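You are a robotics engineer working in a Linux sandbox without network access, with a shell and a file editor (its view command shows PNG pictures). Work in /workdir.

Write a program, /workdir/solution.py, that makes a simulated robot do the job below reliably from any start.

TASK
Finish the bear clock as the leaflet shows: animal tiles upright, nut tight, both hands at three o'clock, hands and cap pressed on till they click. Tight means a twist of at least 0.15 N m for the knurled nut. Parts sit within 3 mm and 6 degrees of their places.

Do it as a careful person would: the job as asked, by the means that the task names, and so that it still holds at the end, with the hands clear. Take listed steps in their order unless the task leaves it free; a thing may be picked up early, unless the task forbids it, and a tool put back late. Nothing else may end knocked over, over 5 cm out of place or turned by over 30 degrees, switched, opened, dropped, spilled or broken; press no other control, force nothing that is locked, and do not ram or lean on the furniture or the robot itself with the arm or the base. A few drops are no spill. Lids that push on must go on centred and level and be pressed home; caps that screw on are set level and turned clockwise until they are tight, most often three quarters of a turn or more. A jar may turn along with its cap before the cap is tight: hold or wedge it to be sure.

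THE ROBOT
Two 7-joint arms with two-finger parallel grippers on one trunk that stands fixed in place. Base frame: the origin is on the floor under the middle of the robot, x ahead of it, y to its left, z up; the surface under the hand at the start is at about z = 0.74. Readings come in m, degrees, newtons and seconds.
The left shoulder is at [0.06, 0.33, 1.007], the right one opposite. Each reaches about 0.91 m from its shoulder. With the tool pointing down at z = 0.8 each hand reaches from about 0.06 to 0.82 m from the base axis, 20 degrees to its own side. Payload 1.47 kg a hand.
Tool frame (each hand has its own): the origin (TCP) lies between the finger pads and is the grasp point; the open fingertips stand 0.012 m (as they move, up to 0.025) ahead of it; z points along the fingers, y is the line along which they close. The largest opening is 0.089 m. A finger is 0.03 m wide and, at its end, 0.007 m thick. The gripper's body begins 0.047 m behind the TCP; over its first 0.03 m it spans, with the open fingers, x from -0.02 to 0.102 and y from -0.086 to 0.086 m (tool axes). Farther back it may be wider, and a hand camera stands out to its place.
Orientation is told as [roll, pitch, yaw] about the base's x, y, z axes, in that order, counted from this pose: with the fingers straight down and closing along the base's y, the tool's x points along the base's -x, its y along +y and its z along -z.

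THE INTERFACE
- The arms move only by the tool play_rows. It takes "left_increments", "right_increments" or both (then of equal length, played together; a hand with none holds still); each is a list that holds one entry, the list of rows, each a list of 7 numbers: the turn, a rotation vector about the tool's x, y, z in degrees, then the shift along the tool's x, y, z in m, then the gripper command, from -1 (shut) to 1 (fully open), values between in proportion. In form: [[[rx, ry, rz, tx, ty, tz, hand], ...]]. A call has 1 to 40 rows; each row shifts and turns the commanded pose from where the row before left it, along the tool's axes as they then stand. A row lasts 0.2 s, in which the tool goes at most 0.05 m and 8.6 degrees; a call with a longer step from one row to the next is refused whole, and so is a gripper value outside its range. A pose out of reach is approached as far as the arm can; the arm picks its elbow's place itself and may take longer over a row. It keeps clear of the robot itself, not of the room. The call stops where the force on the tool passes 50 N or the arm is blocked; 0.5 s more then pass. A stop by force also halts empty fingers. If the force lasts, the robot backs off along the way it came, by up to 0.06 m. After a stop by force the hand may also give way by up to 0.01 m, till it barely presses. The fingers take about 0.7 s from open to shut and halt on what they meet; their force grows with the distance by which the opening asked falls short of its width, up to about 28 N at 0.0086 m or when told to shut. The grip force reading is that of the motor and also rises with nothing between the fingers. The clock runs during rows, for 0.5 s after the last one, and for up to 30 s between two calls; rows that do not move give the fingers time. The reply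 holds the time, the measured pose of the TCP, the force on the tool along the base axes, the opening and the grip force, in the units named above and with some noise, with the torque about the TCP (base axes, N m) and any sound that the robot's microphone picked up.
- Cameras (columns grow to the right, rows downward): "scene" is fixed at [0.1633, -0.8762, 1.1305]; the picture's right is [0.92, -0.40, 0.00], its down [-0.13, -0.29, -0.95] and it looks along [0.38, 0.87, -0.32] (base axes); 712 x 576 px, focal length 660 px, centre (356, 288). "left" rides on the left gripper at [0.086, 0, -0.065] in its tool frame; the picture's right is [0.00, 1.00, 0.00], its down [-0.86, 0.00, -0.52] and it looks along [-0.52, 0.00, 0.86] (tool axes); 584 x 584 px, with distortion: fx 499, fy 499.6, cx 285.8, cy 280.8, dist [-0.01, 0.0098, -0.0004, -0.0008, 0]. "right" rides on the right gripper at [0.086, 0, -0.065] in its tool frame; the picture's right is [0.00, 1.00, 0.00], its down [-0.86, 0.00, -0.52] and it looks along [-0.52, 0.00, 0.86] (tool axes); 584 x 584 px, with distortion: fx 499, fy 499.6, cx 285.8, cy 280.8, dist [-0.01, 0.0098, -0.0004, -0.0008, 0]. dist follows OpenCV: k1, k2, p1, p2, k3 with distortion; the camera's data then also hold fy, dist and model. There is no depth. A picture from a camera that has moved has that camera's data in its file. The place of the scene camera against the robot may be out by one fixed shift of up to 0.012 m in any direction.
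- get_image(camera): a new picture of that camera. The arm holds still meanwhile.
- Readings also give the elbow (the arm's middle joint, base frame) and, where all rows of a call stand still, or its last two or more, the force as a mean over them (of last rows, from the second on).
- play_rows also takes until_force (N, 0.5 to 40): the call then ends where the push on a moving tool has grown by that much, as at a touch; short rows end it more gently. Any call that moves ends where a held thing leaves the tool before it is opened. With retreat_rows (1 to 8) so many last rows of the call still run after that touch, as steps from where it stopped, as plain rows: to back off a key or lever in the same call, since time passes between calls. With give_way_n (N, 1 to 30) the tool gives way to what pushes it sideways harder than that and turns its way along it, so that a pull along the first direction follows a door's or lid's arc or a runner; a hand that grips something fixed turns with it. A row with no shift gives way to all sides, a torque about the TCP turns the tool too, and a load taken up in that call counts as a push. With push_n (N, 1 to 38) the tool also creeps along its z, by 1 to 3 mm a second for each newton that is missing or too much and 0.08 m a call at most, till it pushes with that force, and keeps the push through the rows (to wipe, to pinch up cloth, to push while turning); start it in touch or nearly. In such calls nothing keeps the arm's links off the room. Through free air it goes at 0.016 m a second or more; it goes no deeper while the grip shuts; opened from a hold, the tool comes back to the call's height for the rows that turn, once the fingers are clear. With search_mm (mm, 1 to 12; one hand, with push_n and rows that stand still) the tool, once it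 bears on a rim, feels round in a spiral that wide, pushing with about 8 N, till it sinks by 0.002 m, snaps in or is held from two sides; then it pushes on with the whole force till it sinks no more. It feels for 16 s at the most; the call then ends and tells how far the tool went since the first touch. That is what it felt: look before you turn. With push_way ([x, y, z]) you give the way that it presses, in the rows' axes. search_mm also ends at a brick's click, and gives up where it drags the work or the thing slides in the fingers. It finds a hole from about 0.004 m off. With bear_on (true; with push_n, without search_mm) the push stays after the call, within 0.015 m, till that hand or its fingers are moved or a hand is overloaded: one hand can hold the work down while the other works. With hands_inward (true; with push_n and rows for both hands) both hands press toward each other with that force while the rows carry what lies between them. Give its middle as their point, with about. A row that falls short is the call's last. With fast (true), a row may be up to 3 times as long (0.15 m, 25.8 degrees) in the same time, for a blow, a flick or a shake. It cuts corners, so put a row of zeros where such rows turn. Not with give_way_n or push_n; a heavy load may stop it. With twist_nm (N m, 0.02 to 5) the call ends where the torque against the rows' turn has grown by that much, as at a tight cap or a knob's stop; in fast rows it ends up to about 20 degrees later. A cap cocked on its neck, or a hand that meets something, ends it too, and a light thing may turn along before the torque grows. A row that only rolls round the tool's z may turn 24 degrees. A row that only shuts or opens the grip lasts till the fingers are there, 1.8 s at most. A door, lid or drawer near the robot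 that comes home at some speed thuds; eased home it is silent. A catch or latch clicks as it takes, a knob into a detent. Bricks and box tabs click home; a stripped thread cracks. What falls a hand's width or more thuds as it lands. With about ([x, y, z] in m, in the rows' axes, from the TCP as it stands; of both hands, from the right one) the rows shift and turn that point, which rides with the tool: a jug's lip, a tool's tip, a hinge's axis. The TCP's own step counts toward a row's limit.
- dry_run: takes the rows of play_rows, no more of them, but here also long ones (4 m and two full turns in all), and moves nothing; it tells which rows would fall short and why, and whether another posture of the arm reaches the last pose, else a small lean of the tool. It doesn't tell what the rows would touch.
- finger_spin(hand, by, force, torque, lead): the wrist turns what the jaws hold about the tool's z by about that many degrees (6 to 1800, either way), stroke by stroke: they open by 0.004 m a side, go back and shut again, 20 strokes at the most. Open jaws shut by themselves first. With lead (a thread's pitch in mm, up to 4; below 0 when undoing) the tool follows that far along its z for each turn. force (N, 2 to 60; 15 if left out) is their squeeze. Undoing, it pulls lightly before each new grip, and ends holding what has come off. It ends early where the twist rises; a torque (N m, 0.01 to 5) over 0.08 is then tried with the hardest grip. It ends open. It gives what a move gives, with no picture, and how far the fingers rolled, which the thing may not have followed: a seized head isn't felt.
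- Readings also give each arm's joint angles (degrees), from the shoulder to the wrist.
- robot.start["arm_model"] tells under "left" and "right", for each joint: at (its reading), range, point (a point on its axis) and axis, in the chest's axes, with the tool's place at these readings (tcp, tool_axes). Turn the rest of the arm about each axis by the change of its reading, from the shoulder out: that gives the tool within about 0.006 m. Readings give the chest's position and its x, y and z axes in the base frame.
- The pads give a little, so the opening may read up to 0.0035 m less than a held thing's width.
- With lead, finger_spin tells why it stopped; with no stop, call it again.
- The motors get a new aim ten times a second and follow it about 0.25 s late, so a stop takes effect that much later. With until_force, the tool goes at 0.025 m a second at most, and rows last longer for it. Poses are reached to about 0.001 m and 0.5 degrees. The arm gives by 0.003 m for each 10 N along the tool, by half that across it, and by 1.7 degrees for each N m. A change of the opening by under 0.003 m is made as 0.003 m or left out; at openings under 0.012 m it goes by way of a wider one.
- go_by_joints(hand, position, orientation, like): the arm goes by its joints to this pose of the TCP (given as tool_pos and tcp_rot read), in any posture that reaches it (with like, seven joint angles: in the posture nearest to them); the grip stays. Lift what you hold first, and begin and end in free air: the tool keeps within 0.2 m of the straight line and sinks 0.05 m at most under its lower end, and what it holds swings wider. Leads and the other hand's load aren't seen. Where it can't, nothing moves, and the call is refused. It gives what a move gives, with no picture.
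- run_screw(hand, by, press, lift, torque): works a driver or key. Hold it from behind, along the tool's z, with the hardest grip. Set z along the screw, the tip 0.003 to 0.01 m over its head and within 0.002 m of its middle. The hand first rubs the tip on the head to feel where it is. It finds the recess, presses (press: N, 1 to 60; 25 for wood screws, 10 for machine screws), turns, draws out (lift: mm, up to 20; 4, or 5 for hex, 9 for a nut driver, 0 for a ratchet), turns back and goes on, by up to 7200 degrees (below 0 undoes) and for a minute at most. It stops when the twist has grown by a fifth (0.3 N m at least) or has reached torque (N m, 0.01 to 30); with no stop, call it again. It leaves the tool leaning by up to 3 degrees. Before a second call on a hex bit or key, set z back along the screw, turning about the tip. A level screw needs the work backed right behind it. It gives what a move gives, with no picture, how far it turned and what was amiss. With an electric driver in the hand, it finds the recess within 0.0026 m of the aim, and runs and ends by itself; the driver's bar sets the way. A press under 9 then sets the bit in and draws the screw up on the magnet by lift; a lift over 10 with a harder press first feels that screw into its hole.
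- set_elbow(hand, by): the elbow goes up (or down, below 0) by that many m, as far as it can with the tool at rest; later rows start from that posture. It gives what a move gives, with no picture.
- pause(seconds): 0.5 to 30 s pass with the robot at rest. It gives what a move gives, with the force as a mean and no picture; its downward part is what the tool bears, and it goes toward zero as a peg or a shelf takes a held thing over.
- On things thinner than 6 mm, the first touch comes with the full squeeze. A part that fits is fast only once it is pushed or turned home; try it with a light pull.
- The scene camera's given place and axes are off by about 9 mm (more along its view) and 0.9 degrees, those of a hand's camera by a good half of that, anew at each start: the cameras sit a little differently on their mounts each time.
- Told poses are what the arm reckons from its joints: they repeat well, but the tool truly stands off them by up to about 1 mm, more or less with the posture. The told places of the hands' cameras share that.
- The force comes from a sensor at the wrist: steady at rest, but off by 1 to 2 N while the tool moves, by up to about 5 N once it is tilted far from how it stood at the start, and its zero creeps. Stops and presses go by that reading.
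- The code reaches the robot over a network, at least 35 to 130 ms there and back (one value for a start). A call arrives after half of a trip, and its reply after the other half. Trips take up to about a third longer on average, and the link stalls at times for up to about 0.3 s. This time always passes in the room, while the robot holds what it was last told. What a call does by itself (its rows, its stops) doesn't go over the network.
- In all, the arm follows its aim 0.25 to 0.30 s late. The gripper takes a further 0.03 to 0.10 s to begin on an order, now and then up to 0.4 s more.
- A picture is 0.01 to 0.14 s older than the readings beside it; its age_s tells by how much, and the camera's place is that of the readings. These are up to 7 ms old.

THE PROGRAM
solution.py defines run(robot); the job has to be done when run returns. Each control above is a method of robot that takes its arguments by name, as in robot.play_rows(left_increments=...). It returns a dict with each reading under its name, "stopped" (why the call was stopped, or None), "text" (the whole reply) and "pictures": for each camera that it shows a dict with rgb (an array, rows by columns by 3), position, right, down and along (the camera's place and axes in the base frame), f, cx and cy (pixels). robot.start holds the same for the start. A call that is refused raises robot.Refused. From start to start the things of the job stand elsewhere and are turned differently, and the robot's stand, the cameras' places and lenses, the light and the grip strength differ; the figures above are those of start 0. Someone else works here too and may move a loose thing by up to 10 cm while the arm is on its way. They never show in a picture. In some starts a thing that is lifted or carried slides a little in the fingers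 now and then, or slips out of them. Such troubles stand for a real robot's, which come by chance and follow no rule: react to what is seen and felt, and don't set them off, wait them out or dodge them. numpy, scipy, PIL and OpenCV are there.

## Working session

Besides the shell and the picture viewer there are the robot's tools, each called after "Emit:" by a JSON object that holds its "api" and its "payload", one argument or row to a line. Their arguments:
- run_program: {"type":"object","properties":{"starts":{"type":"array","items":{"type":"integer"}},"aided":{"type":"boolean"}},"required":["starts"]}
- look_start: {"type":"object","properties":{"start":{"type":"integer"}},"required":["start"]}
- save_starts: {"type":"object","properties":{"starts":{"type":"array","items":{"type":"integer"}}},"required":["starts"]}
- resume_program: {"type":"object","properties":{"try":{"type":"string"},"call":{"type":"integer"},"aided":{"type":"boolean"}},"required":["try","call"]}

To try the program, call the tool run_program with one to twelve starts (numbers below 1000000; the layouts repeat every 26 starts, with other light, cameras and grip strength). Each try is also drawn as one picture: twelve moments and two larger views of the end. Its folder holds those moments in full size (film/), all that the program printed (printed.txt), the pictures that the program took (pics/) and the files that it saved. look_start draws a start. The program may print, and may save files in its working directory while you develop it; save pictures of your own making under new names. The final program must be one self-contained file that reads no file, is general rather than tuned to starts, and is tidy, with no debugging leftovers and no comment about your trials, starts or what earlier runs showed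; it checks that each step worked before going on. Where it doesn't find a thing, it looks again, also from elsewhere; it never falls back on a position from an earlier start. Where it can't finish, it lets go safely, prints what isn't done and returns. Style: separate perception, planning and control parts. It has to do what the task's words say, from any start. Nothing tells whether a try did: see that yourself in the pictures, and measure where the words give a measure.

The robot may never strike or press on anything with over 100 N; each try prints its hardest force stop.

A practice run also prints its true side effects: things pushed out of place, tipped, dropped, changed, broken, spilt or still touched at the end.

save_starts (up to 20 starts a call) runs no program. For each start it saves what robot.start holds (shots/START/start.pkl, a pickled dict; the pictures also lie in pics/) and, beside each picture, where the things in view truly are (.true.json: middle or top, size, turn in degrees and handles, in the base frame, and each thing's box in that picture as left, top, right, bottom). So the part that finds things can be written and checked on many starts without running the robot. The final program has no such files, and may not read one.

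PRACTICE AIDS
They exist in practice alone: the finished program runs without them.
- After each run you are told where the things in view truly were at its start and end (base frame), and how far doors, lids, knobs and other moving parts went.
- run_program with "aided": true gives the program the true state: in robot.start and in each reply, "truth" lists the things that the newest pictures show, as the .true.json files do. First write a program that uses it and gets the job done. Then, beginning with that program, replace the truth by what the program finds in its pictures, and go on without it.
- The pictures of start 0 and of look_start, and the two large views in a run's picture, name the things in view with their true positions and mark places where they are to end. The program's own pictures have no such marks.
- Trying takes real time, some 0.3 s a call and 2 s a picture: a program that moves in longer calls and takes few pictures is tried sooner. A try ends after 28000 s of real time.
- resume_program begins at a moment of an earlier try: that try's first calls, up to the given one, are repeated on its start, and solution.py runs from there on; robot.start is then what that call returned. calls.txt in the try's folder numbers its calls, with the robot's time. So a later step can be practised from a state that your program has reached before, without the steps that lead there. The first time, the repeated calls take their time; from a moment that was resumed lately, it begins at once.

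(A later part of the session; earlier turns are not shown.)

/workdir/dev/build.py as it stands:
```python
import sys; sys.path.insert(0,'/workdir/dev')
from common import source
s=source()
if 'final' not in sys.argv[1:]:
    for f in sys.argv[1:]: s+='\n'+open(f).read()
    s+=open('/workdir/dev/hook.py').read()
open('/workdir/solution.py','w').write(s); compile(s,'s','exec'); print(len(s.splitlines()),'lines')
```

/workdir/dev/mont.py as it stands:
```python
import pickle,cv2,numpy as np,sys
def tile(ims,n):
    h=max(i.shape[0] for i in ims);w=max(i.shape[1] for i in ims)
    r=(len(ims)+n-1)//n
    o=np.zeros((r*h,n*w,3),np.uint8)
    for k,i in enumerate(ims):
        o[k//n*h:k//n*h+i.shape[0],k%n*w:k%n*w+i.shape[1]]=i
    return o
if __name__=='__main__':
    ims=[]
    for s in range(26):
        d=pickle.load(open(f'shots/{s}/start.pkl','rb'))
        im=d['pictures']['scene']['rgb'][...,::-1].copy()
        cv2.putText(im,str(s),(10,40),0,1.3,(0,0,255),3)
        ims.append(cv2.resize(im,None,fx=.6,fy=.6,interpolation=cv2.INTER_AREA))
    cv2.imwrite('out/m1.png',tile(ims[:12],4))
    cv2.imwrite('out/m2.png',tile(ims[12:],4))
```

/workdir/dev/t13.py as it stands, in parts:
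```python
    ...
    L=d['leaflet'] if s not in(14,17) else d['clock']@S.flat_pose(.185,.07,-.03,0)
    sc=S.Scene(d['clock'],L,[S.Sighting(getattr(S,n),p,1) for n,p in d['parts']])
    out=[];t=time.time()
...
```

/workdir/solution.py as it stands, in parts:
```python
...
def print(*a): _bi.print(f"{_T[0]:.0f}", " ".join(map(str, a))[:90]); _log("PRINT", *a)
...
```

```bash
cd /workdir && cat dev/src/30_planning.py dev/src/40_control.py
```

```text
# ======================================================================================
# Planning
# ======================================================================================

# ---- The arm's reach and bulk ---------------------------------------------------------

class Kinematics:
    """One arm's chain. Postures are planned with the third joint at zero, which keeps the elbow up."""

    def __init__(self, model, chest):
        self.zero = np.radians(model["at"])
        self.points = apply(chest, model["point"])
        self.axes = unit(np.array(model["axis"], float) @ chest[:3, :3].T)
        self.tool = chest @ frame(model["tcp"], Rotation.from_matrix(np.array(model["tool_axes"]).T).as_matrix())
        self.shoulder = self.points[1]

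    def forward(self, postures):
        """Tool poses, joint places and joint axes for rows of joint angles."""
        angles = np.radians(postures) - self.zero
        moved = np.tile(np.eye(4), (len(angles), 1, 1))
        points, axes = [], []
        for point, axis, angle in zip(self.points, self.axes, angles.T):
            points.append(moved[:, :3, :3] @ point + moved[:, :3, 3])
            axes.append(moved[:, :3, :3] @ axis)
            moved[:, :3, :3] = moved[:, :3, :3] @ Rotation.from_rotvec(np.outer(angle, axis)).as_matrix()
            moved[:, :3, 3] = points[-1] - moved[:, :3, :3] @ point
        return moved @ self.tool, np.stack(points, 1), np.stack(axes, 1)

    def inverse(self, poses):
        """Joint angles for tool poses, and which of the poses they reach."""
        wrist = poses[:, :3, 3] - 0.25 * poses[:, :3, 2] - self.shoulder
        postures = np.tile([0.0, 20, 0, 100, 0, 75, 0], (len(poses), 1))
        postures[:, 0] = np.degrees(np.arctan2(wrist[:, 1], wrist[:, 0])) * np.sign(self.axes[0, 2])
        tools, _, axes = self.forward(postures)
        rest = tools[:, :3, :3].transpose(0, 2, 1) @ poses[:, :3, :3]
        roll = np.degrees(np.arctan2(rest[:, 1, 0] - rest[:, 0, 1], rest[:, 0, 0] + rest[:, 1, 1]))
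        postures[:, 6] = roll * np.sum(axes[:, 6] * tools[:, :3, 2], 1)
        free = [0, 1, 3, 4, 5, 6]
        for _ in range(20):
            tools, points, axes = self.forward(postures)
            twist = Rotation.from_matrix(poses[:, :3, :3] @ tools[:, :3, :3].transpose(0, 2, 1)).as_rotvec()
            error = np.concatenate([poses[:, :3, 3] - tools[:, :3, 3], 0.3 * twist], 1)
            slopes = np.concatenate([np.cross(axes, tools[:, None, :3, 3] - points), 0.3 * axes], 2)[:, free]
            step = np.linalg.solve(slopes @ slopes.transpose(0, 2, 1) + 1e-4 * np.eye(6), slopes @ error[..., None])[..., 0]
            postures[:, free] += np.degrees(step) / np.maximum(1, 2 * np.abs(step).max(1, keepdims=True))
            postures[:, 3] = np.maximum(postures[:, 3], 25)
        return wrap(postures), np.linalg.norm(error, axis=1) < 0.0005

    def strain(self, poses):
        """Postures for tool poses, and a cost that grows toward a straight elbow or wrist and the roll's ends."""
        postures, reached = self.inverse(poses)
        elbow, swivel, wrist, roll = postures[:, 3], np.abs(postures[:, 4]), postures[:, 5], np.abs(postures[:, 6])
        excess = np.stack([(55 - elbow) / 23, (elbow - 150) / 20, (swivel - 60) / 50, (30 - wrist) / 18,
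                           (wrist - 140) / 20, (roll - 110) / 45], 1).clip(0)
        return postures, np.where(reached & (excess.max(1) < 1), (excess ** 2).sum(1), np.inf)

    def clearance(self, postures, opening, obstacles, load=()):
        """The least gap between the obstacles and the arm, its gripper and what that holds."""
        tools, joints, _ = self.forward(postures)
        forearm = joints[:, 3:4] + (joints[:, 5:6] - joints[:, 3:4]) * np.linspace(0, 1, 5)[:, None]
        return np.minimum(gripper_clearance(tools, opening, obstacles, load), distance_to(obstacles, forearm).min(1) - 0.075)


def gripper_clearance(tools, opening, obstacles, load=()):
    balls = np.array([*gripper_balls(opening), *((*point, 0) for point in load)])
    centres = np.einsum("nij,kj->nki", tools[:, :3, :3], balls[:, :3]) + tools[:, None, :3, 3]
    return (distance_to(obstacles, centres) - balls[:, 3]).min(1)


def load_points(kind, held):
    """Points, in the tool's frame, that stand for a held part."""
    points = [np.stack(np.meshgrid(*(np.linspace(a, b, 2 + int((b - a) / 0.015)) for a, b in zip(box.low, box.high))), -1)
              for box in part_boxes(kind, np.eye(4), 0)]
    return apply(held, np.concatenate([block.reshape(-1, 3) for block in points]))


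def gripper_balls(opening):
    """Balls (x, y, z, radius) that enclose the gripper: tightly at the fingertips, amply farther back."""
    tip, inner = fingertip_reach(opening), opening / 2
    finger = [(x, inner + y, tip - back, 0) for x in np.linspace(-PAD_HALF_WIDTH, PAD_HALF_WIDTH, 5)
              for y, back in ((0, 0), (0.007, 0), (0.007, 0.008))]
    finger += [(x, inner + 0.005, tip - back, 0.009) for x in (-0.008, 0.008) for back in (0.016, 0.028)]
    finger += [(x, inner + 0.012, -0.023, 0.014) for x in (-0.007, 0.007)]
    finger += [(0, inner + 0.024, -0.050, 0.028), (0, 0.030, -0.080, 0.034)]
    body = [(0, 0, -0.115, 0.052), (0, 0, -0.165, 0.055), (0, 0, -0.225, 0.060),
            (0.092, 0, -0.081, 0.031), (0.060, 0, -0.110, 0.025), (-0.045, 0, -0.088, 0.027), (-0.045, 0, -0.112, 0.027)]
    return [*finger, *((x, -y, z, radius) for x, y, z, radius in finger), *body]


def rest_pose(side):
    """Where an arm waits; side is 1 for the left one and -1 for the right."""
    return tool_pose((0.32, 0.34 * side, TABLE_Z + 0.29), 0, 0)


def rest_space(side):
    return Box(rest_pose(side) @ frame(rotation=turn("x", 180)), (-0.4, -0.09, -0.04), (0.13, 0.09, 0.5), 0.05)


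def tool_pose(position, heading, tilt):
    """Fingers down with the camera toward `heading`; a positive tilt leans the fingers toward the camera."""
    return frame(position, turn("z", heading) @ turn("y", -tilt) @ np.diag([1.0, -1.0, -1.0]))


# ---- Routes ---------------------------------------------------------------------------

def plan_route(chain, start, goal, opening, obstacles, load=()):
    """Postures that lead from the tool pose start to goal, as low as the obstacles allow, or None."""
    ends, reached = chain.inverse(np.array([start, goal]))
    if not reached[1]:
        return None
    margin = min(0.018, chain.clearance(ends, opening, obstacles, load).min() - 0.002)
    for pull, level in product((0.0, 0.10, 0.20), TABLE_Z + np.array([0.0, 0.10, 0.13, 0.17, 0.22, 0.32])):
        rise, fall = (shifted(end, z=max(0, level - end[2, 3])) for end in (start, goal))
        detour = [shifted(rise, -pull), shifted(fall, -pull)] if pull else []
        for corners in ([rise, *detour], [*detour, fall], [rise, *detour, fall]):
            postures, reached = chain.inverse(np.array([*corners, goal]))
            path = [ends[0]]
            for posture in postures:
                if np.abs(posture - path[-1]).max() > 0.01:
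                    path.append(posture)
            steps = [np.linspace(a, b, 2 + int(np.abs(b - a).max() / 1.5)) for a, b in zip(path, path[1:])]
            if reached.all() and chain.clearance(np.concatenate([ends, *steps]), opening, obstacles, load).min() >= margin:
                return path[1:]
    return None


def plan_carry(chain, start, goal, opening, obstacles, load):
    """Tool poses, one per row, that carry a load slowly and low along a straight line, or None."""
    ends, _ = chain.inverse(np.array([start, goal]))
    count = 2 + int(max(gap_between(start, goal) / 0.02, np.abs(ends[1] - ends[0]).max() / 6))
    poses = chain.forward(np.linspace(*ends, count))[0]
    poses[:, :2, 3] = np.linspace(start[:2, 3], goal[:2, 3], count)
    levels = min(start[2, 3], goal[2, 3]) + np.arange(0, 0.15, 0.004)
    gaps = []
    for level in levels:
        poses[:, 2, 3] = level
        gaps.append(gripper_clearance(poses, opening, obstacles, load))
    tight = np.array(gaps) < np.minimum(0.012, gaps[-1] - 0.002)
    lowest = np.where(tight, levels[:, None] + 0.004, levels[0]).max(0)
    apart = np.abs(np.arange(count)[:, None] - np.arange(count))
    poses[:, 2, 3] = (lowest - 0.012 * np.maximum(apart - 1, 0)).max(1)
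    postures, strain = chain.strain(poses)
    if not np.isfinite(strain).all() or chain.clearance(postures, opening, obstacles, load).min() < 0.004:
        return None
    first, last = (shifted(end, z=max(0, pose[2, 3] - end[2, 3])) for end, pose in ((start, poses[0]), (goal, poses[-1])))
    corners = [start, first, first, *poses[1:-1], last, last, goal, goal]
    return [pose for a, b in zip(corners, corners[1:]) for pose in paced(a, b, 0.025, 8.4)]


def plan_viewpoint(chain, obstacles, target, distance, heading, tilt):
    """A tool pose near the wished heading and tilt whose camera looks at the target, or None.

    The heading counts from the direction in which the arm reaches out.
    """
    outward = np.degrees(np.arctan2(*(np.asarray(target) - chain.shoulder)[1::-1]))
    poses, costs = [], []
    for more_heading in range(-60, 61, 15):
        for more_tilt in range(-30, 21, 10):
            pose = tool_pose((0, 0, 0), outward + heading + more_heading, tilt + more_tilt)
            poses.append(shifted(pose, *(target - apply(pose, CAMERA_PLACE + distance * CAMERA_VIEW))))
            costs.append((more_heading / 30) ** 2 + (more_tilt / 15) ** 2)
    postures, strain = chain.strain(np.array(poses))
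    costs = np.where(chain.clearance(postures, FULL_OPENING, obstacles) > 0.025, costs + 2 * strain, np.inf)
    return poses[int(costs.argmin())] if np.isfinite(costs.min()) else None


# ---- Grasps ---------------------------------------------------------------------------

HOVER = 0.045                                    # height over a grasp from which the camera checks it
JAW_PLAY = 0.011                                 # how much wider than a part the fingers open
GRIP_HEIGHT = {"tile": 0.0058, "rosette": 0.0025, "nut": 0.003, "hand": 0.003, "cap": 0.003}     # fingertips over the foot
ANY_TILT = (0, 10, 20, 27, 33, 38, 42, 46, 52, -10, -20)

# The arm takes the part with the tool at `grasp` in the part's frame, and carries it to the pose `target`.
Transfer = namedtuple("Transfer", "arm part grasp target cost")


def grasp_pose(kind, heading, tilt, tip_height):
    """The tool in a part's frame, such that the lowest corners of the pads are tip_height over its foot."""
    pose = tool_pose((0, 0, 0), heading, tilt)
    tip = fingertip_reach(kind.width)
    middle = apply(pose, (-0.9 * PAD_HALF_WIDTH * np.tanh(tilt / 20), 0, tip))
    lowest = apply(pose, (-PAD_HALF_WIDTH * np.sign(tilt), 0, tip))
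    return shifted(pose, -middle[0], -middle[1], tip_height - lowest[2])


def grasp_choices(kind, tilts, tip_height, skews, blade_in_sight):
    """Grasps on a part, and a cost for each. With no skew the pads lie flat on it."""
    first, step = {"tile": (0, 90), "rosette": (22.5, 45), "nut": (15, 30)}.get(kind.shape, (0, 15))
    grasps, costs = [], []
    for heading, skew, tilt in product(np.arange(first, 360, step), skews, tilts):
        if blade_in_sight and 45 < abs(wrap(heading)) < 180:
            continue
        grasps.append(grasp_pose(kind, heading + skew, tilt, tip_height))
        blade_hidden = (1 - np.cos(np.radians(heading))) / 4 + abs(np.sin(np.radians(heading))) if kind.blade else 0
        costs.append((tilt / (35 if tilt > 0 else 15)) ** 2 + abs(skew) / 10 + blade_hidden)
    return np.array(grasps), np.array(costs)


def centred_between_pads(kind, held):
    """A part's pose in the tool once the closing pads have centred it and, if it has flats, squared it."""
    if kind.shape in ("tile", "rosette"):
        across = np.degrees(np.arctan2(held[1, 1], held[1, 0]))
        held = held @ flat_pose(0, 0, 0, wrap(across - (22.5 if kind is ROSETTE else 0), 45 if kind is ROSETTE else 90))
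    return shifted(held, y=-held[1, 3])


def jaw_opening(kind, grasp):
    """How wide the fingers open for a grasp."""
    across = np.abs(grasp[:2, 1]).sum() if kind.shape == "tile" else 1.0
    return kind.width * (0.3 + 0.7 * across) + JAW_PLAY


def rate_poses(chain, poses, opening, obstacles):
    """The cost of lowering the tool to each pose, with the roll it takes; infinite where that cannot be done."""
    _, first, repeats = np.unique(np.round(poses.reshape(len(poses), -1), 5) + 0.0, axis=0,
                                  return_index=True, return_inverse=True)
    poses = poses[first]
    postures, costs = chain.strain(poses)
    fit = np.flatnonzero(np.isfinite(costs))
    if len(fit):
        above, strain = chain.strain(np.array([shifted(pose, z=HOVER + 0.015) for pose in poses[fit]]))
        gaps = [chain.clearance(postures[fit] + share * (above - postures[fit]), opening, obstacles)
                for share in (0, 0.15, 0.5, 1)]
        cramped = np.clip(1 - gaps[1] / 0.009, 0, 1)
        costs[fit] += np.where(np.min(gaps, 0) > 0.0004, 0.3 * strain + 3 * cramped ** 2, np.inf)
    return costs[repeats.ravel()], postures[repeats.ravel(), 6]


def plan_transfer(arms, scene, part, targets, tilts, tip_height, skews=(0,), blade_in_sight=False):
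    """The cheapest way for one arm to carry a part to one of the target poses, or None."""
    kind, best = part.kind, None
    grasps, awkward = grasp_choices(kind, tilts, tip_height, skews, blade_in_sight)
    opening = max(jaw_opening(kind, grasp) for grasp in grasps)
    for arm in arms:
        obstacles = [*scene.obstacles(apart_from=part), arm.keep_out]
        pick, pick_roll = rate_poses(arm.chain, part.pose @ grasps, opening, obstacles)
        for tool in scene.tried:
            pick += [2 * (gap_between(tool, pose) < 0.01 and angle_between(tool, pose) < 25) for pose in part.pose @ grasps]
        usable = np.flatnonzero(np.isfinite(pick))
        if not len(usable):
            continue
        places = (np.array(targets)[:, None] @ grasps[usable]).reshape(-1, 4, 4)
        place, place_roll = (values.reshape(len(targets), -1)
                             for values in rate_poses(arm.chain, places, opening, obstacles))
        costs = (pick + awkward)[usable] + place + np.abs(place_roll - pick_roll[usable]) / 600
        target, grasp = np.unravel_index(costs.argmin(), costs.shape)
        cost = costs.min() + 3 * gap_between(part.pose, targets[target])
        if np.isfinite(cost) and (best is None or cost < best.cost):
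            best = Transfer(arm, part, grasps[usable[grasp]], targets[target], cost)
    return best


def plan_seating(arms, scene, part, step):
    """A transfer straight to the part's seat. What is screwed or pressed on needs an upright tool."""
    kind = step.kind
    targets = [scene.clock @ step.seat @ flat_pose(0, 0, 0, yaw) for yaw in np.arange(0, 360, kind.symmetry or 15)]
    tilts = ANY_TILT if kind.shape in ("tile", "rosette") else (0,)
    return plan_transfer(arms, scene, part, targets, tilts, GRIP_HEIGHT[kind.shape], blade_in_sight=bool(kind.blade))


def free_spot(scene, kind, near, apart_from=None):
    """The place on the bare table, near a wished one, that has room for a part and the fingers round it."""
    x, y = scene.middle
    spots = at_height(grid(np.arange(x - ROOM_BEHIND + 0.07, x + 0.1, 0.01), np.arange(y - 0.35, y + 0.35, 0.01)), TABLE_Z)
    spots = spots.reshape(-1, 3)
    room = distance_to(scene.obstacles(apart_from)[1:], spots + (0, 0, MM))
    wanted = max(0.055, kind.blade + 0.015)
    return spots[np.argmin(np.linalg.norm(spots[:, :2] - near, axis=1) + 20 * np.maximum(wanted - room, 0))]


def plan_staging(arms, scene, part, step):
    """A transfer to a place on the table from which the part can be seated, or None."""
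    kind, best = part.kind, None
    spot = free_spot(scene, kind, (scene.clock[0, 3] - 0.22, 0), part)
    others = replace(scene, loose=[other for other in scene.loose if other is not part])
    tip_height = 0.003 if lies_on_table(part.pose) else GRIP_HEIGHT[kind.shape] + 0.001
    for yaw in np.arange(0, kind.symmetry or 1, 45):
        staged = part._replace(pose=flat_pose(*spot, yaw))
        second = plan_seating(arms, others, staged, step)
        targets = [staged.pose @ flat_pose(0, 0, 0, more) for more in np.arange(0, 360, kind.symmetry or 15)]
        first = second and (plan_transfer(arms, scene, part, targets, ANY_TILT, tip_height)
                            or plan_transfer(arms, scene, part, targets, ANY_TILT, tip_height, range(-36, 37, 6)))
        if first and (best is None or first.cost + second.cost < best.cost):
            best = first._replace(cost=first.cost + second.cost)
    return best


def plan_step(arms, scene, step):
    """The next transfer for a step, and whether it ends in the seat; (None, False) if there is none."""
    def cheapest(planner):
        plans = [planner(arms, scene, part, step) for part in scene.loose if part.kind is step.kind]
        return min(filter(None, plans), key=lambda plan: plan.cost, default=None)

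    direct = cheapest(plan_seating)
    if direct and scene.is_threaded(step.kind, direct.part.pose):
        return direct, True
    if direct and lean_of(direct.part.pose) > 4:
        direct = None
    if direct and direct.cost < 3.5:
        return direct, True
    staging = cheapest(plan_staging)
    if direct and (staging is None or direct.cost < staging.cost + 1):
        return direct, True
    return staging, False


# ======================================================================================
# Control: one arm
# ======================================================================================

FINGERS_DOWN = np.diag([-1.0, 1.0, -1.0])        # the tool's axes when roll, pitch and yaw read zero
MOST_ROWS = 40
ARM_GIVE = 0.0007                                # m that the aim runs ahead of the tool for each newton of push


class Link:
    """The robot and its latest readings."""

    def __init__(self, robot):
        self.robot = robot
        self.readings = robot.start
        self.clicked = False                     # whether a click has been heard since this was last cleared

    def call(self, control, **arguments):
        try:
            self.readings = getattr(self.robot, control)(**arguments)
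        except self.robot.Refused as refusal:
            raise Trouble(f"{control} was refused: {refusal}") from refusal
        self.clicked |= any(sound in str(self.readings.get("heard")) for sound in ("snap", "click"))
        return self.readings

    def picture(self, camera):
        return self.robot.get_image(camera=camera)["pictures"][camera]


class Arm:
    """One arm with its gripper and camera. `aim` is the pose that its rows have commanded so far."""

    def __init__(self, link, name):
        self.link, self.name = link, name
        start = link.robot.start
        side = 1 if name == "left" else -1
        self.chain = Kinematics(start["arm_model"][name], frame(start["chest position"], np.transpose(start["chest axes"])))
        self.rest, self.keep_out = rest_pose(side), rest_space(-side)
        self.mount = np.eye(4)
        self.aim = self.pose
        self.jaw = self.opening
        self.load = None                         # a sighting, in the tool's frame, of what the fingers hold

    def reading(self, name):
        return np.array(self.link.readings[f"{self.name}_{name}"], float)

    @property
    def pose(self):
        return frame(self.reading("tool_pos"), turn("xyz", self.reading("tcp_rot")) @ FINGERS_DOWN)

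    @property
    def opening(self):
        return float(self.reading("width"))

    def look(self):
        return View(self.link.picture(self.name), self.mount, self.pose, self.opening)

    def play(self, poses, **options):
        """Run through the poses, one per row. Tells why the rows ended early, or None."""
        grip = float(np.clip(2 * self.jaw / FULL_OPENING - 1, -1, 1))
        for first in range(0, len(poses), MOST_ROWS):
            path = [self.aim, *poses[first:first + MOST_ROWS]]
            steps = [inverse(a) @ b for a, b in zip(path, path[1:])]
            rows = [[*np.round(Rotation.from_matrix(step[:3, :3]).as_rotvec(degrees=True), 5).tolist(),
                     *np.round(step[:3, 3], 7).tolist(), grip] for step in steps]
            stopped = self.link.call("play_rows", **{f"{self.name}_increments": [rows]}, **options)["stopped"]
            self.aim = self.pose if stopped else path[-1]
            if stopped and "left the tool" in stopped and self.load:
                raise Trouble("it slipped out of the fingers")
            if stopped:
                return stopped
        return None

    def follow(self, poses):
        """Run through poses in free air."""
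        goal = poses[-1]
        stopped = self.play(poses)
        if stopped and "left the tool" in stopped:                       # empty fingers have lifted off something
            stopped = self.play([*paced(self.aim, goal), goal])
        if stopped:
            raise Trouble(f"the {self.name} arm stopped on its way: {stopped}")
        astray = np.linalg.norm(self.pose[:3, 3] - goal[:3, 3]) > 0.002 or angle_between(self.pose, goal) > 1.2
        self.aim = between(goal, self.pose, 1.0 if astray else 0.2)

    def glide(self, goal):
        """Move a short, straight way through free air, and come to rest."""
        self.follow([*paced(self.aim, goal), goal])

    def rise(self, height):
        self.glide(shifted(self.aim, z=height))

    def lower(self, goal, force, stride=0.002):
        """Go to the goal until something pushes back. Tells how far above the goal the tool has stayed."""
        if self.play(paced(self.aim, goal, stride, 2.0), until_force=force):
            self.aim = shifted(goal, z=self.pose[2, 3] - goal[2, 3])
        return self.pose[2, 3] - goal[2, 3]

    def push(self, force, **options):
        """Push straight down."""
        if not self.play([self.aim] * 5, push_n=force, push_way=(-self.aim[2, :3]).tolist(), **options):
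            self.aim = shifted(self.pose, z=-ARM_GIVE * force)

    def spin(self, degrees, twist, pitch):
        """Screw on what the fingers hold; they end open. Tells whether it has taken the twist."""
        reply = self.link.call("finger_spin", hand=self.name, by=degrees, force=15, torque=twist, lead=pitch)
        self.aim, self.jaw = self.pose, self.opening
        return "torque" in str(reply["stopped"])

    def set_jaw(self, opening):
        if abs(opening - self.jaw) > MM:
            self.jaw = opening
            self.play([self.aim])

    def swing(self, posture):
        """Go by the joints to a posture."""
        pose = self.chain.forward(np.array([posture]))[0][0]
        angles = Rotation.from_matrix(pose[:3, :3] @ FINGERS_DOWN).as_euler("xyz", degrees=True)
        stopped = self.link.call("go_by_joints", hand=self.name, position=pose[:3, 3].tolist(),
                                 orientation=angles.tolist(), like=np.asarray(posture).tolist())["stopped"]
        self.aim = self.pose if stopped else pose
        if stopped:
            raise Trouble(f"the {self.name} arm stopped on its way: {stopped}")

    def go_to_rest(self):
        """From any posture: bring the elbow upright, away from the walls, and then draw the hand back."""
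        roll = np.clip(self.reading("joint angles")[6], -150, 150)
        for posture in self.chain.inverse(np.array([self.pose, self.rest]))[0]:
            self.swing([*posture[:6], roll])
```

```bash
cd /workdir && cat dev/src/50_task.py; cat dev/hook.py; cat dev/common.py
```

```text
# ======================================================================================
# Control: the job
# ======================================================================================

TIGHT_TWIST = 0.25                               # N m; the task asks for 0.15
THREAD_PITCH = 1.25                              # mm
ATTEMPTS = 10                                    # grasps for one step
PRESS_FORCES = (18, 26, 32, 38)

# How far above its seat a part may come to rest before it is screwed or pressed home.
SLACK = {"tile": 0.0025, "rosette": 0.003, "nut": 0.008, "hand": 0.004, "cap": 0.003}


class Job:
    def __init__(self, robot):
        self.link = Link(robot)
        self.arms = [Arm(self.link, name) for name in ("left", "right")]
        self.scene = Scene(flat_pose(0.64, 0, TABLE_Z + CLOCK_HEIGHT, 0))
        self.at_work = None                      # the arm that is away from its place of rest
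        self.last_seen = {}

    # ---- Getting about ----------------------------------------------------------------

    def travel(self, arm, goal, load=()):
        if self.at_work not in (None, arm):
            self.travel(self.at_work, self.at_work.rest)
        self.at_work = arm
        obstacles = [*self.scene.obstacles(), arm.keep_out]
        route = plan_route(arm.chain, arm.aim, goal, max(arm.opening, arm.jaw), obstacles, load)
        if route is None:
            raise Trouble(f"there is no clear way for the {arm.name} arm")
        for posture in route:
            arm.swing(posture)

    def view_of(self, arm, target, distance, heading=0, tilt=28):
        """A picture of the target, or None where the arm can find no place to look from."""
        pose = plan_viewpoint(arm.chain, [*self.scene.obstacles(), arm.keep_out], target, distance, heading, tilt)
        if pose is None:
            return None
        arm.set_jaw(FULL_OPENING)
        self.travel(arm, pose)
        return arm.look()

    # ---- Finding things ---------------------------------------------------------------

    def calibrate_camera(self, arm):
        """Find the clock and how this arm's camera sits, from views all round. Returns these views."""
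        views, shots = [], []
        for distance, heading, tilt in ((0.42, 0, 28), (0.30, 115, 5), (0.28, 0, 10), (0.30, -115, 5),
                                        (0.36, -50, 20), (0.36, 50, 20), (0.45, 0, 10)):
            view = self.view_of(arm, self.scene.clock[:3, 3], distance, heading, tilt)
            rough = spot_clock(view) if view else None
            clock = None if rough is None else fit_clock(view, rough, [], rough=True)
            if clock is None:
                continue
            views.append(view)
            shots.append((view.told, inverse(view.pose) @ clock))
            self.scene.clock = flat_pose(*clock[:2, 3], TABLE_Z + CLOCK_HEIGHT, yaw_of(clock))
            if len(shots) >= 4:
                mount, clock, error = calibrate(shots)
                if error < 0.0012:
                    arm.mount, self.scene.clock, self.scene.middle = mount, clock, clock[:2, 3]
                    for view in views:
                        view.pose = view.told @ mount
                    return views
                del shots[0]
        raise Trouble(f"the {arm.name} camera did not find the clock")

    def survey(self, arm):
        """Views over the arm's side of the table."""
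        side = np.sign(arm.rest[1, 3])
        spots = self.scene.middle + [(-0.17, 0.16 * side), (0.14, 0.32 * side), (-0.10, 0.38 * side)]
        views = [self.view_of(arm, at_height(spot, TABLE_Z), 0.36) for spot in spots]
        return [view for view in views if view]

    def prepare(self):
        of_clock, of_table = [], []
        for arm in self.arms:
            arm.go_to_rest()
        for arm in self.arms[::-1]:
            of_clock += self.calibrate_camera(arm)
            of_table += self.survey(arm)
        self.scene.leaflet = find_leaflet(of_clock + of_table, self.scene.clock)
        for view in of_table:
            self.scene.note_parts(view)

    def review_clock(self):
        """Look at the whole clock, which may have been moved."""
        for distance, heading in ((0.30, 0), (0.42, 0), (0.36, 60), (0.36, -60)):
            view = self.view_of(self.at_work, self.scene.clock[:3, 3], distance, heading, 15)
            if view and (self.scene.note_clock(view) is not None or self.scene.note_clock(view, spot_clock(view)) is not None):
                return view
        raise Trouble("the clock cannot be found")

    def search(self, kind):
        """Look for a missing part: first where one was last, then on the clock and over the whole table."""
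        scene = self.scene
        last = self.last_seen.get(kind, scene.middle - (0.2, 0))
        near = [(spot, 0.24, heading) for spot in (last, scene.clock[:2, 3]) for heading in (0, 80, -80)]
        sweep = scene.middle + list(product((-0.27, -0.05, 0.2), (-0.42, -0.21, 0, 0.21, 0.45)))
        far = [(spot, 0.34, 0) for spot in sorted(sweep, key=lambda spot: np.linalg.norm(spot - last))]
        for spot, distance, heading in [*near[:3], *far[:4], *near[3:], *far[4:]]:
            if scene.lacking(kind) <= 0:
                return
            arm = self.at_work if abs(spot[1]) < 0.15 else self.arms[int(spot[1] < 0)]
            view = self.view_of(arm, at_height(spot, scene.surface_at(spot)), distance, heading, 15)
            if view:
                scene.note_parts(view)
                scene.note_stray(view, kind, spot)

    # ---- Handling a part --------------------------------------------------------------

    def pick(self, plan):
        """Close the fingers on a loose part, after a last look at it from above."""
        arm, kind, scene = plan.arm, plan.part.kind, self.scene
        self.last_seen[kind] = plan.part.pose[:2, 3]
        opening = jaw_opening(kind, plan.grasp)
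        arm.set_jaw(opening)
        self.travel(arm, shifted(plan.part.pose @ plan.grasp, z=HOVER))
        pose = scene.claim(arm.look(), plan.part)
        grasp = pose @ plan.grasp
        scene.tried.append(grasp)
        arm.glide(shifted(grasp, z=0.018))
        if arm.lower(grasp, 5, stride=0.005) > 0.002:
            raise Trouble("the fingers met something on their way down")
        arm.set_jaw(0)
        if not kind.width - 0.0035 < arm.opening < opening - JAW_PLAY + 0.002:
            raise Trouble(f"the fingers closed to {arm.opening / MM:.0f} mm")
        scene.tried.pop()
        arm.load = Sighting(kind, centred_between_pads(kind, inverse(arm.pose) @ pose), 1.0)

    def carry(self, arm, goal):
        """Bring the held part to a pose."""
        kind, held, _ = arm.load
        goal, load = goal @ inverse(held), load_points(kind, held)
        way = plan_carry(arm.chain, arm.aim, goal, arm.opening, [*self.scene.obstacles(), arm.keep_out], load)
        if way:
            arm.follow(way)
        else:
            arm.rise(0.06)
            self.travel(arm, goal, load)

    def check_load(self, arm):
        """A picture, from which the part's place in the fingers is brought up to date."""
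        view = arm.look()
        part = fit_held(view, arm.load.kind, arm.load.pose)
        if part.quality < 0.4:
            raise Trouble("it is not seen in the fingers")
        arm.load = part
        return view

    def let_go(self, arm):
        arm.load = None
        arm.set_jaw(min(arm.opening + JAW_PLAY, FULL_OPENING))
        arm.rise(HOVER)

    def put_down(self, arm, target, look=True):
        """Lay the held part on the table."""
        kind = arm.load.kind
        self.last_seen[kind] = target[:2, 3]
        self.carry(arm, shifted(target, z=0.02))
        if look:
            self.check_load(arm)
        arm.lower(shifted(target, z=-0.003) @ inverse(arm.load.pose), 3)
        self.let_go(arm)
        self.scene.loose.append(Sighting(kind, target, 0.0))
        self.scene.note_parts(arm.look())

    def free_hand(self):
        """After a trouble: lay down what is still held, and take the open fingers clear."""
        arm = self.at_work
        for look in (True, False):
            if arm.load and arm.opening > 0.005:
                part = arm.pose @ arm.load.pose
                spot = free_spot(self.scene, arm.load.kind, (self.scene.clock[0, 3] - 0.2, part[1, 3]))
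                with suppress(Trouble):
                    return self.put_down(arm, flat_pose(*spot, yaw_of(part)), look)
        if arm.load:
            self.last_seen[arm.load.kind] = arm.pose[:2, 3]
        self.let_go(arm)

    # ---- Putting a part in its place --------------------------------------------------

    def sink(self, arm, kind, goal):
        """Lower the held part, feeling for the way on where it bears on a step of the spindle. Tells whether it is down."""
        arm.lower(shifted(goal, z=-0.001), 4)
        _log("   SHORT", kind.name, round((arm.pose[2, 3] - goal[2, 3]) * 1e3, 1), "off", _d(goal, arm.pose))
        for _ in range(0 if kind.shape == "tile" else 3):
            if arm.pose[2, 3] - goal[2, 3] > SLACK[kind.shape]:
                arm.push(6, search_mm=2)
                _log("   FELT", kind.name, round((arm.pose[2, 3] - goal[2, 3]) * 1e3, 1), "off", _d(goal, arm.pose))
        return arm.pose[2, 3] - goal[2, 3] <= SLACK[kind.shape]

    def insert(self, arm, seat):
        """Bring the held part into its seat, which is given in the clock's frame."""
        kind, grasped, _ = arm.load
        if self.scene.is_threaded(kind, arm.pose @ grasped):
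            goal = self.scene.clock @ seat @ inverse(grasped)
            arm.glide(shifted(goal, z=arm.pose[2, 3] - goal[2, 3]))
            self.sink(arm, kind, goal)
            return
        entry = (0 if kind.shape == "tile" else SPINDLE_HEIGHT) - seat[2, 3]
        hover = entry + (0.014 if kind.shape == "tile" else 0.009)
        self.carry(arm, shifted(self.scene.clock @ seat, z=hover))
        for offset in ((0, 0), (0, 0), *circle(0.001, 6)):
            view = self.check_load(arm)
            held = arm.load.pose
            slide = inverse(grasped) @ held
            if np.linalg.norm(slide[:3, 3]) > 0.0025 or lean_of(slide) > 6 or kind.blade and abs(yaw_of(slide)) > 15:
                raise Trouble("it has slid in the fingers")
            if self.scene.note_clock(view, blockers=part_boxes(kind, view.tool @ held)) is None:
                raise Trouble("the clock is not where it was")
            goal = shifted(self.scene.clock @ seat @ inverse(held), *offset)
            arm.glide(shifted(goal, z=entry + 0.003))
            if self.sink(arm, kind, goal):
                return
            arm.rise(goal[2, 3] + hover - arm.aim[2, 3])
        raise Trouble("it does not go into its place")

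    def tighten(self, arm):
        for _ in range(5):
            if arm.spin(1800, TIGHT_TWIST, THREAD_PITCH):
                return
        raise Trouble("it does not get tight")

    def confirm(self, arm, kind, seat, degrees=5):
        """Make sure that a part sits in its seat, looking from elsewhere if the first picture leaves a doubt."""
        self.last_seen[kind] = (self.scene.clock @ seat)[:2, 3]
        if self.scene.is_seated(arm.look(), kind, seat, degrees):
            return
        for heading in (0, 70):
            view = self.view_of(arm, (self.scene.clock @ seat)[:3, 3], 0.2, heading, 15)
            if view and self.scene.is_seated(view, kind, seat, degrees):
                return
        raise Trouble("it does not sit in its place")

    def press_home(self, arm, kind, tool):
        """Press a hand or the cap on with the fingertips. `tool` is the pose in which the fingers set it on."""
        top = shifted(tool, z=kind.height - GRIP_HEIGHT[kind.shape])
        if gap_between(arm.aim, top) > 0.005:
            self.travel(arm, shifted(top, z=0.03))
        arm.set_jaw(0.008 if kind.blade else 0.0)
        arm.glide(shifted(top, z=0.005))
        arm.lower(shifted(top, z=-0.004), 3)
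        for force in PRESS_FORCES:
            arm.push(force)
            if self.link.clicked:
                break
        arm.glide(shifted(top, z=0.03))
        arm.set_jaw(kind.width + JAW_PLAY)
        if not self.link.clicked:
            raise Trouble("it does not click")

    def seat(self, arm, kind, target):
        """Put the held part in its place and make it fast."""
        seat = inverse(self.scene.clock) @ target
        self.insert(arm, seat)
        tool, arm.load = arm.pose, None
        self.last_seen[kind] = target[:2, 3]
        if kind is NUT:
            self.tighten(arm)
        if kind is CAP:
            arm.push(PRESS_FORCES[0])
            arm.rise(arm.pose[2, 3] - arm.aim[2, 3] - 0.001)
        self.let_go(arm)
        if kind.shape in ("hand", "cap") and not self.link.clicked:
            self.confirm(arm, kind, seat, degrees=2.5)                   # once it has clicked it cannot be turned
            self.press_home(arm, kind, tool)
        self.confirm(arm, kind, seat)

    # ---- The leaflet's steps ----------------------------------------------------------

    def carry_out(self, step):
        """Do one step; after a trouble, find the part again and go on from where it lies."""
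        self.link.clicked = False
        for _ in range(ATTEMPTS):
            try:
                self.search(step.kind)
                plan, seats = plan_step(self.arms, self.scene, step)
                if plan is None:
                    return
                self.pick(plan)
                if seats:
                    self.seat(plan.arm, step.kind, plan.target)
                    self.scene.done.append(step)
                    return
                self.put_down(plan.arm, plan.target)
            except Trouble as trouble:
                print(f"{step.kind.name}: {trouble}")
                self.free_hand()
                if self.scene.lacking(step.kind) <= 0 or self.scene.surface_at(self.last_seen[step.kind]) > TABLE_Z:
                    self.review_clock()

    def run(self):
        self.prepare()
        for step in LEAFLET_STEPS:
            blocked = any(earlier.kind.shape != "tile" for earlier in self.left_undone(before=step))
            if step.kind.shape == "tile" or not blocked:
                self.carry_out(step)
        self.review_clock()
        self.travel(self.at_work, self.at_work.rest)

    def left_undone(self, before=None):
        steps = takewhile(lambda step: step is not before, LEAFLET_STEPS)
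        return [step for step in steps if not any(step is other for other in self.scene.done)]


def run(robot):
    job = Job(robot)
    try:
        job.run()
    except Trouble as trouble:
        print("Stopped:", trouble)
        if job.at_work:
            with suppress(Trouble):
                job.free_hand()
    undone = job.left_undone()
    print("Not done: " + ", ".join(step.kind.name for step in undone) if undone else "The clock is finished.")


# ---- dev hook ----
import pickle as _pk, time as _tm, traceback as _tb, builtins as _bi
_LOG = open("log.txt", "w", buffering=1)
_EV = []
_T = [0.0]
np.set_printoptions(precision=2, suppress=True, linewidth=250)
def _log(*a): _bi.print(f"{_T[0]:6.1f}", *a, file=_LOG)
def print(*a): _bi.print(f"{_T[0]:.0f}", " ".join(map(str, a))[:90]); _log("PRINT", *a)
def _d(a, b):
    e = inverse(a) @ b
    return np.r_[e[:3, 3] * 1e3, Rotation.from_matrix(e[:3, :3]).as_rotvec(degrees=True)]
_call = Link.call
_N = [0]
def _c(self, control, **k):
    r = _call(self, control, **k); _T[0] = r["t"]; _N[0] += 1
    h = k.get("hand") or ("left" if "left_increments" in k else "right")
    n = len(k[h + "_increments"][0]) if control == "play_rows" else ""
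    o = {a: b for a, b in k.items() if "increments" not in a and a not in ("hand", "position", "orientation", "like", "push_way")}
    x = {a: b for a, b in r.items() if not a.startswith(("left", "right", "chest", "stopped")) and a not in ("t", "text", "truth", "pictures")}
    _log(f"#{_N[0]}", h[0], control[:6], n, o or "", np.array(r[h + "_tool_pos"]) * 1e3, "F", r[h + "_force"], "Mz", r[h + "_moment"][2], "w", r[h + "_width"], "J", np.round(r[h + "_joint angles"]).astype(int), x or "", (r["stopped"] or "")[:300].replace("the force on the tool changed by as much as was asked; the commanded pose now lies on the row's line, as far al", "TOUCH")[:200])
    return r
Link.call = _c
_pic = Link.picture
def _p(self, camera):
    _N[0] += 1
    return _pic(self, camera)
Link.picture = _p
_look = Arm.look
def _l(self):
    pic = self.link.picture(self.name)
    v = View(pic, self.mount, self.pose, self.opening); v.n = len(_EV)
    pic = dict(pic); pic["rgb"] = cv2.imencode(".png", np.asarray(pic["rgb"]))[1]
    _EV.append(dict(pic=pic, arm=self.name, mount=self.mount, tool=self.pose, opening=self.opening, call=_N[0], fits=[],
                    clock=_JOB[0].scene.clock, leaflet=_JOB[0].scene.leaflet, done=[(s.kind.name, s.seat) for s in _JOB[0].scene.done]))
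    _log(f"#{_N[0]} picture {v.n}", self.name, "pose-aim", _d(self.aim, self.pose))
    return v
Arm.look = _l
def _wrap(name, show):
    f = globals()[name]
    def g(*a, **k):
        t = _tm.process_time(); r = f(*a, **k); show(r, _tm.process_time() - t, *a, **k); return r
    globals()[name] = g
def _rec(v, *x): _EV[v.n]["fits"].append(x)
def _sp(r, t, v, *a, **k):
    _log("   parts", f"{t:.1f}s", [f"{s.kind.name[:5]} {s.pose[0,3]*1e3:.1f} {s.pose[1,3]*1e3:.1f} {yaw_of(s.pose):.0f} q{s.quality:.2f}" for s in r])
    for s in r: _rec(v, "part", s.kind.name, s.pose, s.quality)
_wrap("find_parts", _sp)
def _sh(r, t, v, kind, held, *a, **k):
    _log("   held", kind.name, _d(held, r.pose), f"q{r.quality:.2f} {t:.1f}s"); _rec(v, "held", kind.name, v.tool @ r.pose, r.quality, held)
_wrap("fit_held", _sh)
def _sc(r, t, v, guess, *a, **k):
    _log("   clock", None if r is None else _d(guess, r)); _rec(v, "clock", None, r, 0, guess)
_wrap("fit_clock", _sc)
_wrap("calibrate", lambda r, t, *a: _log("   calib", _d(np.eye(4), r[0]), r[1][:3, 3] * 1e3, round(yaw_of(r[1]), 2), "err", round(r[2] * 1e3, 2)))
_wrap("find_leaflet", lambda r, t, *a: _log("   leaflet", None if r is None else (r[:2, 3] * 1e3, round(yaw_of(r))), f"{t:.1f}s"))
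def _st(r, t, v, kind, *a, **k):
    _log("   stray", kind.name, r and (r.pose[:3, 3] * 1e3, round(lean_of(r.pose)), round(yaw_of(r.pose)), round(r.quality, 2)), f"{t:.1f}s")
    if r: _rec(v, "part", kind.name, r.pose, r.quality)
_wrap("find_stray", _st)
_wrap("plan_carry", lambda r, t, *a: r or _log("   BY JOINTS"))
def _ss(r, t, arms, scene, step):
    p = r[0]
    _log("PLAN", step.kind.name, r[1], p and (p.arm.name, p.part.pose[:2, 3] * 1e3, "tilt", round(np.degrees(np.arcsin(p.grasp[2, 0]))), "cost", round(p.cost, 2)), f"{t:.1f}s")
_wrap("plan_step", _ss)
_JOB = []
_init = Job.__init__
def _i(self, robot): _JOB.append(self); _init(self, robot)
Job.__init__ = _i
_run = run
def run(robot):
    try:
        _run(robot)
    except Exception:
        _log(_tb.format_exc()); _bi.print(_tb.format_exc()[-150:])
    _pk.dump(dict(ev=_EV, mounts={a.name: a.mount for a in _JOB[0].arms}), open("ev.pkl", "wb"))
    _bi.print("sim time", _T[0], "calls", _N[0])
import sys,glob,json,pickle,time,os
sys.path.insert(0,'/workdir/dev')
import numpy as np,cv2
from mont import tile
np.set_printoptions(precision=2,suppress=True,linewidth=200)
def source(upto='99'):
    return ''.join(open(f).read() for f in sorted(glob.glob('/workdir/dev/src/*.py')) if os.path.basename(f)[:2]<=upto)
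def load(upto='99'):
    import types
    m=types.ModuleType('sol'); sys.modules['sol']=m; open('/tmp/sol_dev.py','w').write(source(upto)); exec(compile(source(upto),'/tmp/sol_dev.py','exec'),m.__dict__); return m
def tool_of(S,read,h):
    return S.frame(read[h+'_tool_pos'],S.Rotation.from_euler('xyz',read[h+'_tcp_rot'],degrees=True).as_matrix()@np.diag([-1.,1,-1]))
def draw(S,im,view,kind,pose,col=(0,255,0),sc=1):
    c=S.joined(*S.part_contours(kind,S.apply(S.inverse(pose),view.eye)))
    for u in view.project(S.apply(pose,c.points)):
        cv2.circle(im,tuple(np.round(((u+.5)*sc-.5)*16).astype(int)),8,col,-1,cv2.LINE_AA,4)
def kinds(S): return {k.name:k for k in S.TILES+S.FITTINGS}
def events(run):
    if not os.path.isdir(run): run=sorted(glob.glob(f'/workdir/runs/{int(run):03d}_*'))[0]
    return pickle.load(open(run+'/ev.pkl','rb'))
def view_of(S,D,i):
    e=D['ev'][i]; p=dict(e['pic']); p['rgb']=cv2.imdecode(p['rgb'],1)
    return S.View(p,D['mounts'][e['arm']],e['tool'],e['opening'])
def bgr(v,sc=1,gamma=1):
    im=(255*(v.rgb[...,::-1]/255)**gamma).astype(np.uint8).copy()
    return im if sc==1 else cv2.resize(im,None,fx=sc,fy=sc,interpolation=cv2.INTER_CUBIC)
def dots(im,px,col,sc=1):
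    for u in px: cv2.circle(im,tuple(np.round(((u+.5)*sc-.5)*16).astype(int)),8,col,-1,cv2.LINE_AA,4)
def delta(S,a,b):
    e=S.inverse(a)@b
    return np.r_[e[:3,3]*1e3,S.Rotation.from_matrix(e[:3,:3]).as_rotvec(degrees=True)]
def crop(im,c,r):
    x,y=np.round(c).astype(int); return cv2.copyMakeBorder(im,r,r,r,r,0)[max(y,0):max(y,0)+2*r,max(x,0):max(x,0)+2*r]
```

```bash
cd /workdir && sed -i "s/sc=S.Scene(d\['clock'\],L,/sc=S.Scene(d['clock'],d['clock'][:2,3],L,/" dev/t13.py && cat > dev/lint.py <<'EOF'
import ast,sys,builtins,symtable
src=open(sys.argv[1] if len(sys.argv)>1 else '/workdir/solution.py').read()
top=symtable.symtable(src,'s','exec')
defined={s.get_name() for s in top.get_symbols() if s.is_assigned() or s.is_imported() or s.is_namespace()}
used=set()
def walk(t):
    for s in t.get_symbols():
        if s.is_global() and s.is_referenced():
            used.add(s.get_name())
            if s.get_name() not in defined and not hasattr(builtins,s.get_name()): print('undefined',s.get_name(),'in',t.get_name())
        if t.get_type()=='function' and s.is_local() and not s.is_referenced() and not s.is_free() and s.get_name() not in('_','self','.0'):
            if not any(s.get_name() in [x.get_name() for x in c.get_symbols() if x.is_free()] for c in t.get_children()): print('unused local',s.get_name(),'in',t.get_name())
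    for c in t.get_children(): walk(c)
walk(top)
used|={s.get_name() for s in top.get_symbols() if s.is_referenced()}
print('unused globals',sorted(defined-used))
tree=ast.parse(src)
attrs={n.attr for n in ast.walk(tree) if isinstance(n,ast.Attribute)}
for c in ast.walk(tree):
    if isinstance(c,ast.ClassDef):
        for f in c.body:
            if isinstance(f,ast.FunctionDef) and f.name not in attrs and not f.name.startswith('__'): print('unused method',c.name,f.name)
print('long lines',[i+1 for i,l in enumerate(src.splitlines()) if len(l)>125][:20])
EOF
python dev/build.py final; python dev/lint.py; nproc; (for g in "0 1 2 3 4 5 6" "7 8 9 10 11 12" "13 14 15 16 17 18 19" "20 21 22 23 24 25"; do OMP_NUM_THREADS=1 python dev/t13.py $g & done; wait) | sort -n | cut -c1-220
```

```text
1736 lines
unused local centre in spot_clock
unused local square in clock_contour
unused local mount in misfit
unused local clock in misfit
unused local kind in best_fit
unused local spread in best_fit
unused local options in best_fit
unused local pose in spun
unused local apart_from in obstacles
undefined _rec in is_seated
undefined _log in is_seated
undefined _d in is_seated
unused local tip in gripper_balls
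unused local opening in rate_poses
unused local obstacles in rate_poses
unused local above in rate_poses
unused local tool in plan_transfer
unused local planner in cheapest
unused local grip in play
undefined _log in sink
undefined _d in sink
unused globals ['run']
long lines [901, 1509]
2
0 7s rose:l10 knur:l0 pand:l0 cow :r10 hen :l20 pigl:r0 pink:r10 yell:r0 blue:r0 gree:l0 pink:r0 yell:l0 blue:l0 gree:l10 shor:r0 long:r0 cap:l20(2.9)>l0
1 5s rose:l0 pand:l0 cow :l0 hen :l0 pigl:l0 pink:l0 yell:l0 blue:r0 gree:r0 pink:r0 yell:l0 blue:l0 gree:l0 shor:r0 long:r0 cap:l0
2 9s rose:l0 knur:l0 pand:l0 cow :l0 hen :l10 pigl:r0 pink:l10 yell:r0 blue:r0 gree:r0 pink:r0 yell:l0 blue:l0 gree:l10 shor:r0 long:r10(2.6)>l0 cap:l20(2.8)>l0
3 5s rose:l0 knur:l0 pand:l0 cow :r0 hen :r10 pigl:r0 pink:r0 yell:r0 blue:r0 gree:r20 pink:r0 yell:l0 blue:l0 gree:l10 shor:r0 long:r0 cap:l0
4 10s rose:l20 knur:l0 pand:l0 cow :l0 hen :l20 pigl:r0 pink:l20 yell:r20 blue:l0 gree:l0 pink:l0 yell:l0 blue:r27(3.4)>l0 gree:l27 shor:l0 long:r0>l0 cap:l0
5 17s rose:l0 knur:l0 pand:l20 cow :r0 hen :r0>l20 pigl:r10 pink:r27 yell:r10 blue:r0 gree:r0 pink:l0 yell:l0 blue:l0 gree:l10 shor:r0(2.6)>l0 long:r27(4.2)>l0
6 8s rose:l0 knur:l0 pand:l10 cow :r0 hen :l20 pigl:r0 pink:l20 yell:l20 blue:l0 gree:l20 pink:l0 yell:l0 blue:l42(3.5) gree:l10 shor:r0>l0 long:r0>l0
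7 9s rose:l10 knur:l0 pand:l0 cow :r0 hen :r0>r20 pigl:r0 pink:r10 yell:r10 blue:r0 gree:r0 pink:l0 yell:l0 blue:l27 gree:l20 shor:r0 long:r0 cap:l0>r0
8 18s rose:l0 knur:l10>l0 pand:l0 cow :l20 hen :r0(2.9)>l27 pigl:r0 pink:l27 yell:r20 blue:r10 gree:l0 pink:r42(6.1)>l0 yell:l0 blue:l10 gree:l20 shor:r0>l0 long:r0>l0 cap:l0
9 6s rose:l0 knur:l0 pand:l0 cow :r0 hen :r10 pigl:r0 pink:r0 yell:r0 blue:r0 gree:r0 pink:r0 yell:l10 blue:l0 gree:r10 shor:r0 long:r0 cap:l0
10 21s rose:l0 knur:l0 pand:l33(4.3)>l0 cow :l0 hen :l20 pigl:r0 pink:l10 yell:r10 blue:r0 gree:r10 pink:l0 yell:l0 blue:l10 gree:l10 shor:r0>l0 long:r0>l0 cap:l0
11 2s rose:l0 knur:l0 pand:l0 cow :l0 hen :r10 pigl:l0 pink:r0 yell:r0 blue:l0 gree:r0 pink:l0 yell:l0 blue:l0 gree:l0 shor:r0 long:r0 cap:l0
12 3s rose:l38(2.6) knur:l0 pand:l0 cow :l0 hen :l10 pigl:r0 pink:l10 yell:r0 blue:r0 gree:r0 pink:r0 yell:l0 blue:l0 gree:l0 shor:r0 long:r0
13 7s rose:r10 knur:l0>r0 pand:l0 cow :r0 hen :r20 pigl:r0 pink:r20 yell:r10 blue:r20 gree:r0 pink:r0 yell:r0 blue:r10 gree:l33 shor:r0 long:r0 cap:l20>r0
14 6s rose:l0 knur:l0 pand:l0 cow :r0 hen :r0 pigl:r0 pink:r0 yell:r0 blue:l0 gree:l20 pink:l0 yell:l0 blue:r10 gree:l10 shor:r0 long:r0 cap:l0
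15 5s rose:l10 knur:l0 pand:l0 cow :r0 hen :l10 pigl:r10(2.8) pink:r10 yell:r0 blue:r0 gree:l0 pink:l10 yell:l0 blue:l0 gree:l0 shor:r0 long:r0 cap:l0
16 6s rose:l0 knur:l0 pand:l0 cow :l0 hen :l0 pigl:r0 pink:l10 yell:r0 blue:r0 gree:l0 pink:r20 yell:l0 blue:l0 gree:l0 shor:r0 long:r0 cap:l10(2.6)>r0
17 6s rose:l10 knur:l0 pand:l0 cow :r0 hen :r10 pigl:r0 pink:r0 yell:r10 blue:l0 gree:r0 pink:r0 yell:l0 blue:r38 gree:r20 shor:r0 long:r0 cap:l0
18 10s rose:l10 knur:l0 pand:l10>r0 cow :r0 hen :r10 pigl:r0 pink:r10 yell:r0 blue:r10 gree:l0 pink:l0 yell:l0 blue:l0 gree:l20 shor:r0 long:r0 cap:l0
19 12s rose:r0 knur:l0>r0 pand:l0 cow :r10 hen :r0(2.8)>r20 pigl:r0 pink:r10 yell:r0 blue:r0 gree:r10 pink:r0 yell:r20 blue:l10 gree:l52(7.7)>r20 shor:r0 long:r0 cap:l10>r0
20 5s rose:l0 knur:l0 pand:l0 cow :r0 hen :r10 pigl:r0 pink:r0 yell:r0 blue:r0 gree:l0 pink:l0 yell:l0 blue:l27 gree:r10(3.2) shor:r0 long:r0 cap:l0
21 5s rose:l20 knur:l0 pand:l0 cow :r0 hen :r27 pigl:r0 pink:r10 yell:r0 blue:r0 gree:r10 pink:l0 yell:l0 blue:l0 gree:l10 shor:r0 long:r0
22 16s rose:l10 knur:l0 pand:l10 cow :r0 hen :r27(3.4) pigl:r0 pink:r20 yell:r10 blue:r10 gree:l0 pink:l0 yell:l0 blue:l10 gree:l20 shor:r0>l0 long:r0>l0
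23 7s rose:l10 knur:l20(2.8)>r0 pand:l0 cow :r0 hen :r20 pigl:r0 pink:r20 yell:r10 blue:r0 gree:r0 pink:l20 yell:l0 blue:l10 gree:l27 shor:r0 long:r0 cap:l27(2.9)>r0
24 6s rose:l0 knur:l0 pand:l0 cow :r0 hen :r0 pigl:r0 pink:r0 yell:r0 blue:r0 gree:r0 pink:l0 yell:r0 blue:l0 gree:l10 shor:r0 long:r0 cap:l0
25 14s rose:l10 knur:l0 pand:l10 cow :r10 hen :r0>l27 pigl:r0 pink:r20 yell:r10 blue:r0 gree:r0 pink:l0 yell:l0 blue:l27 gree:l20 shor:r0 long:r0>l0 cap:l0
```

```bash
cd /workdir && python dev/build.py && python dev/lint.py | grep -v "unused local"
```

```text
1814 lines
unused globals ['_look']
long lines [901, 1509, 1756, 1757, 1758, 1772, 1783, 1787, 1792, 1793, 1795, 1801]
```

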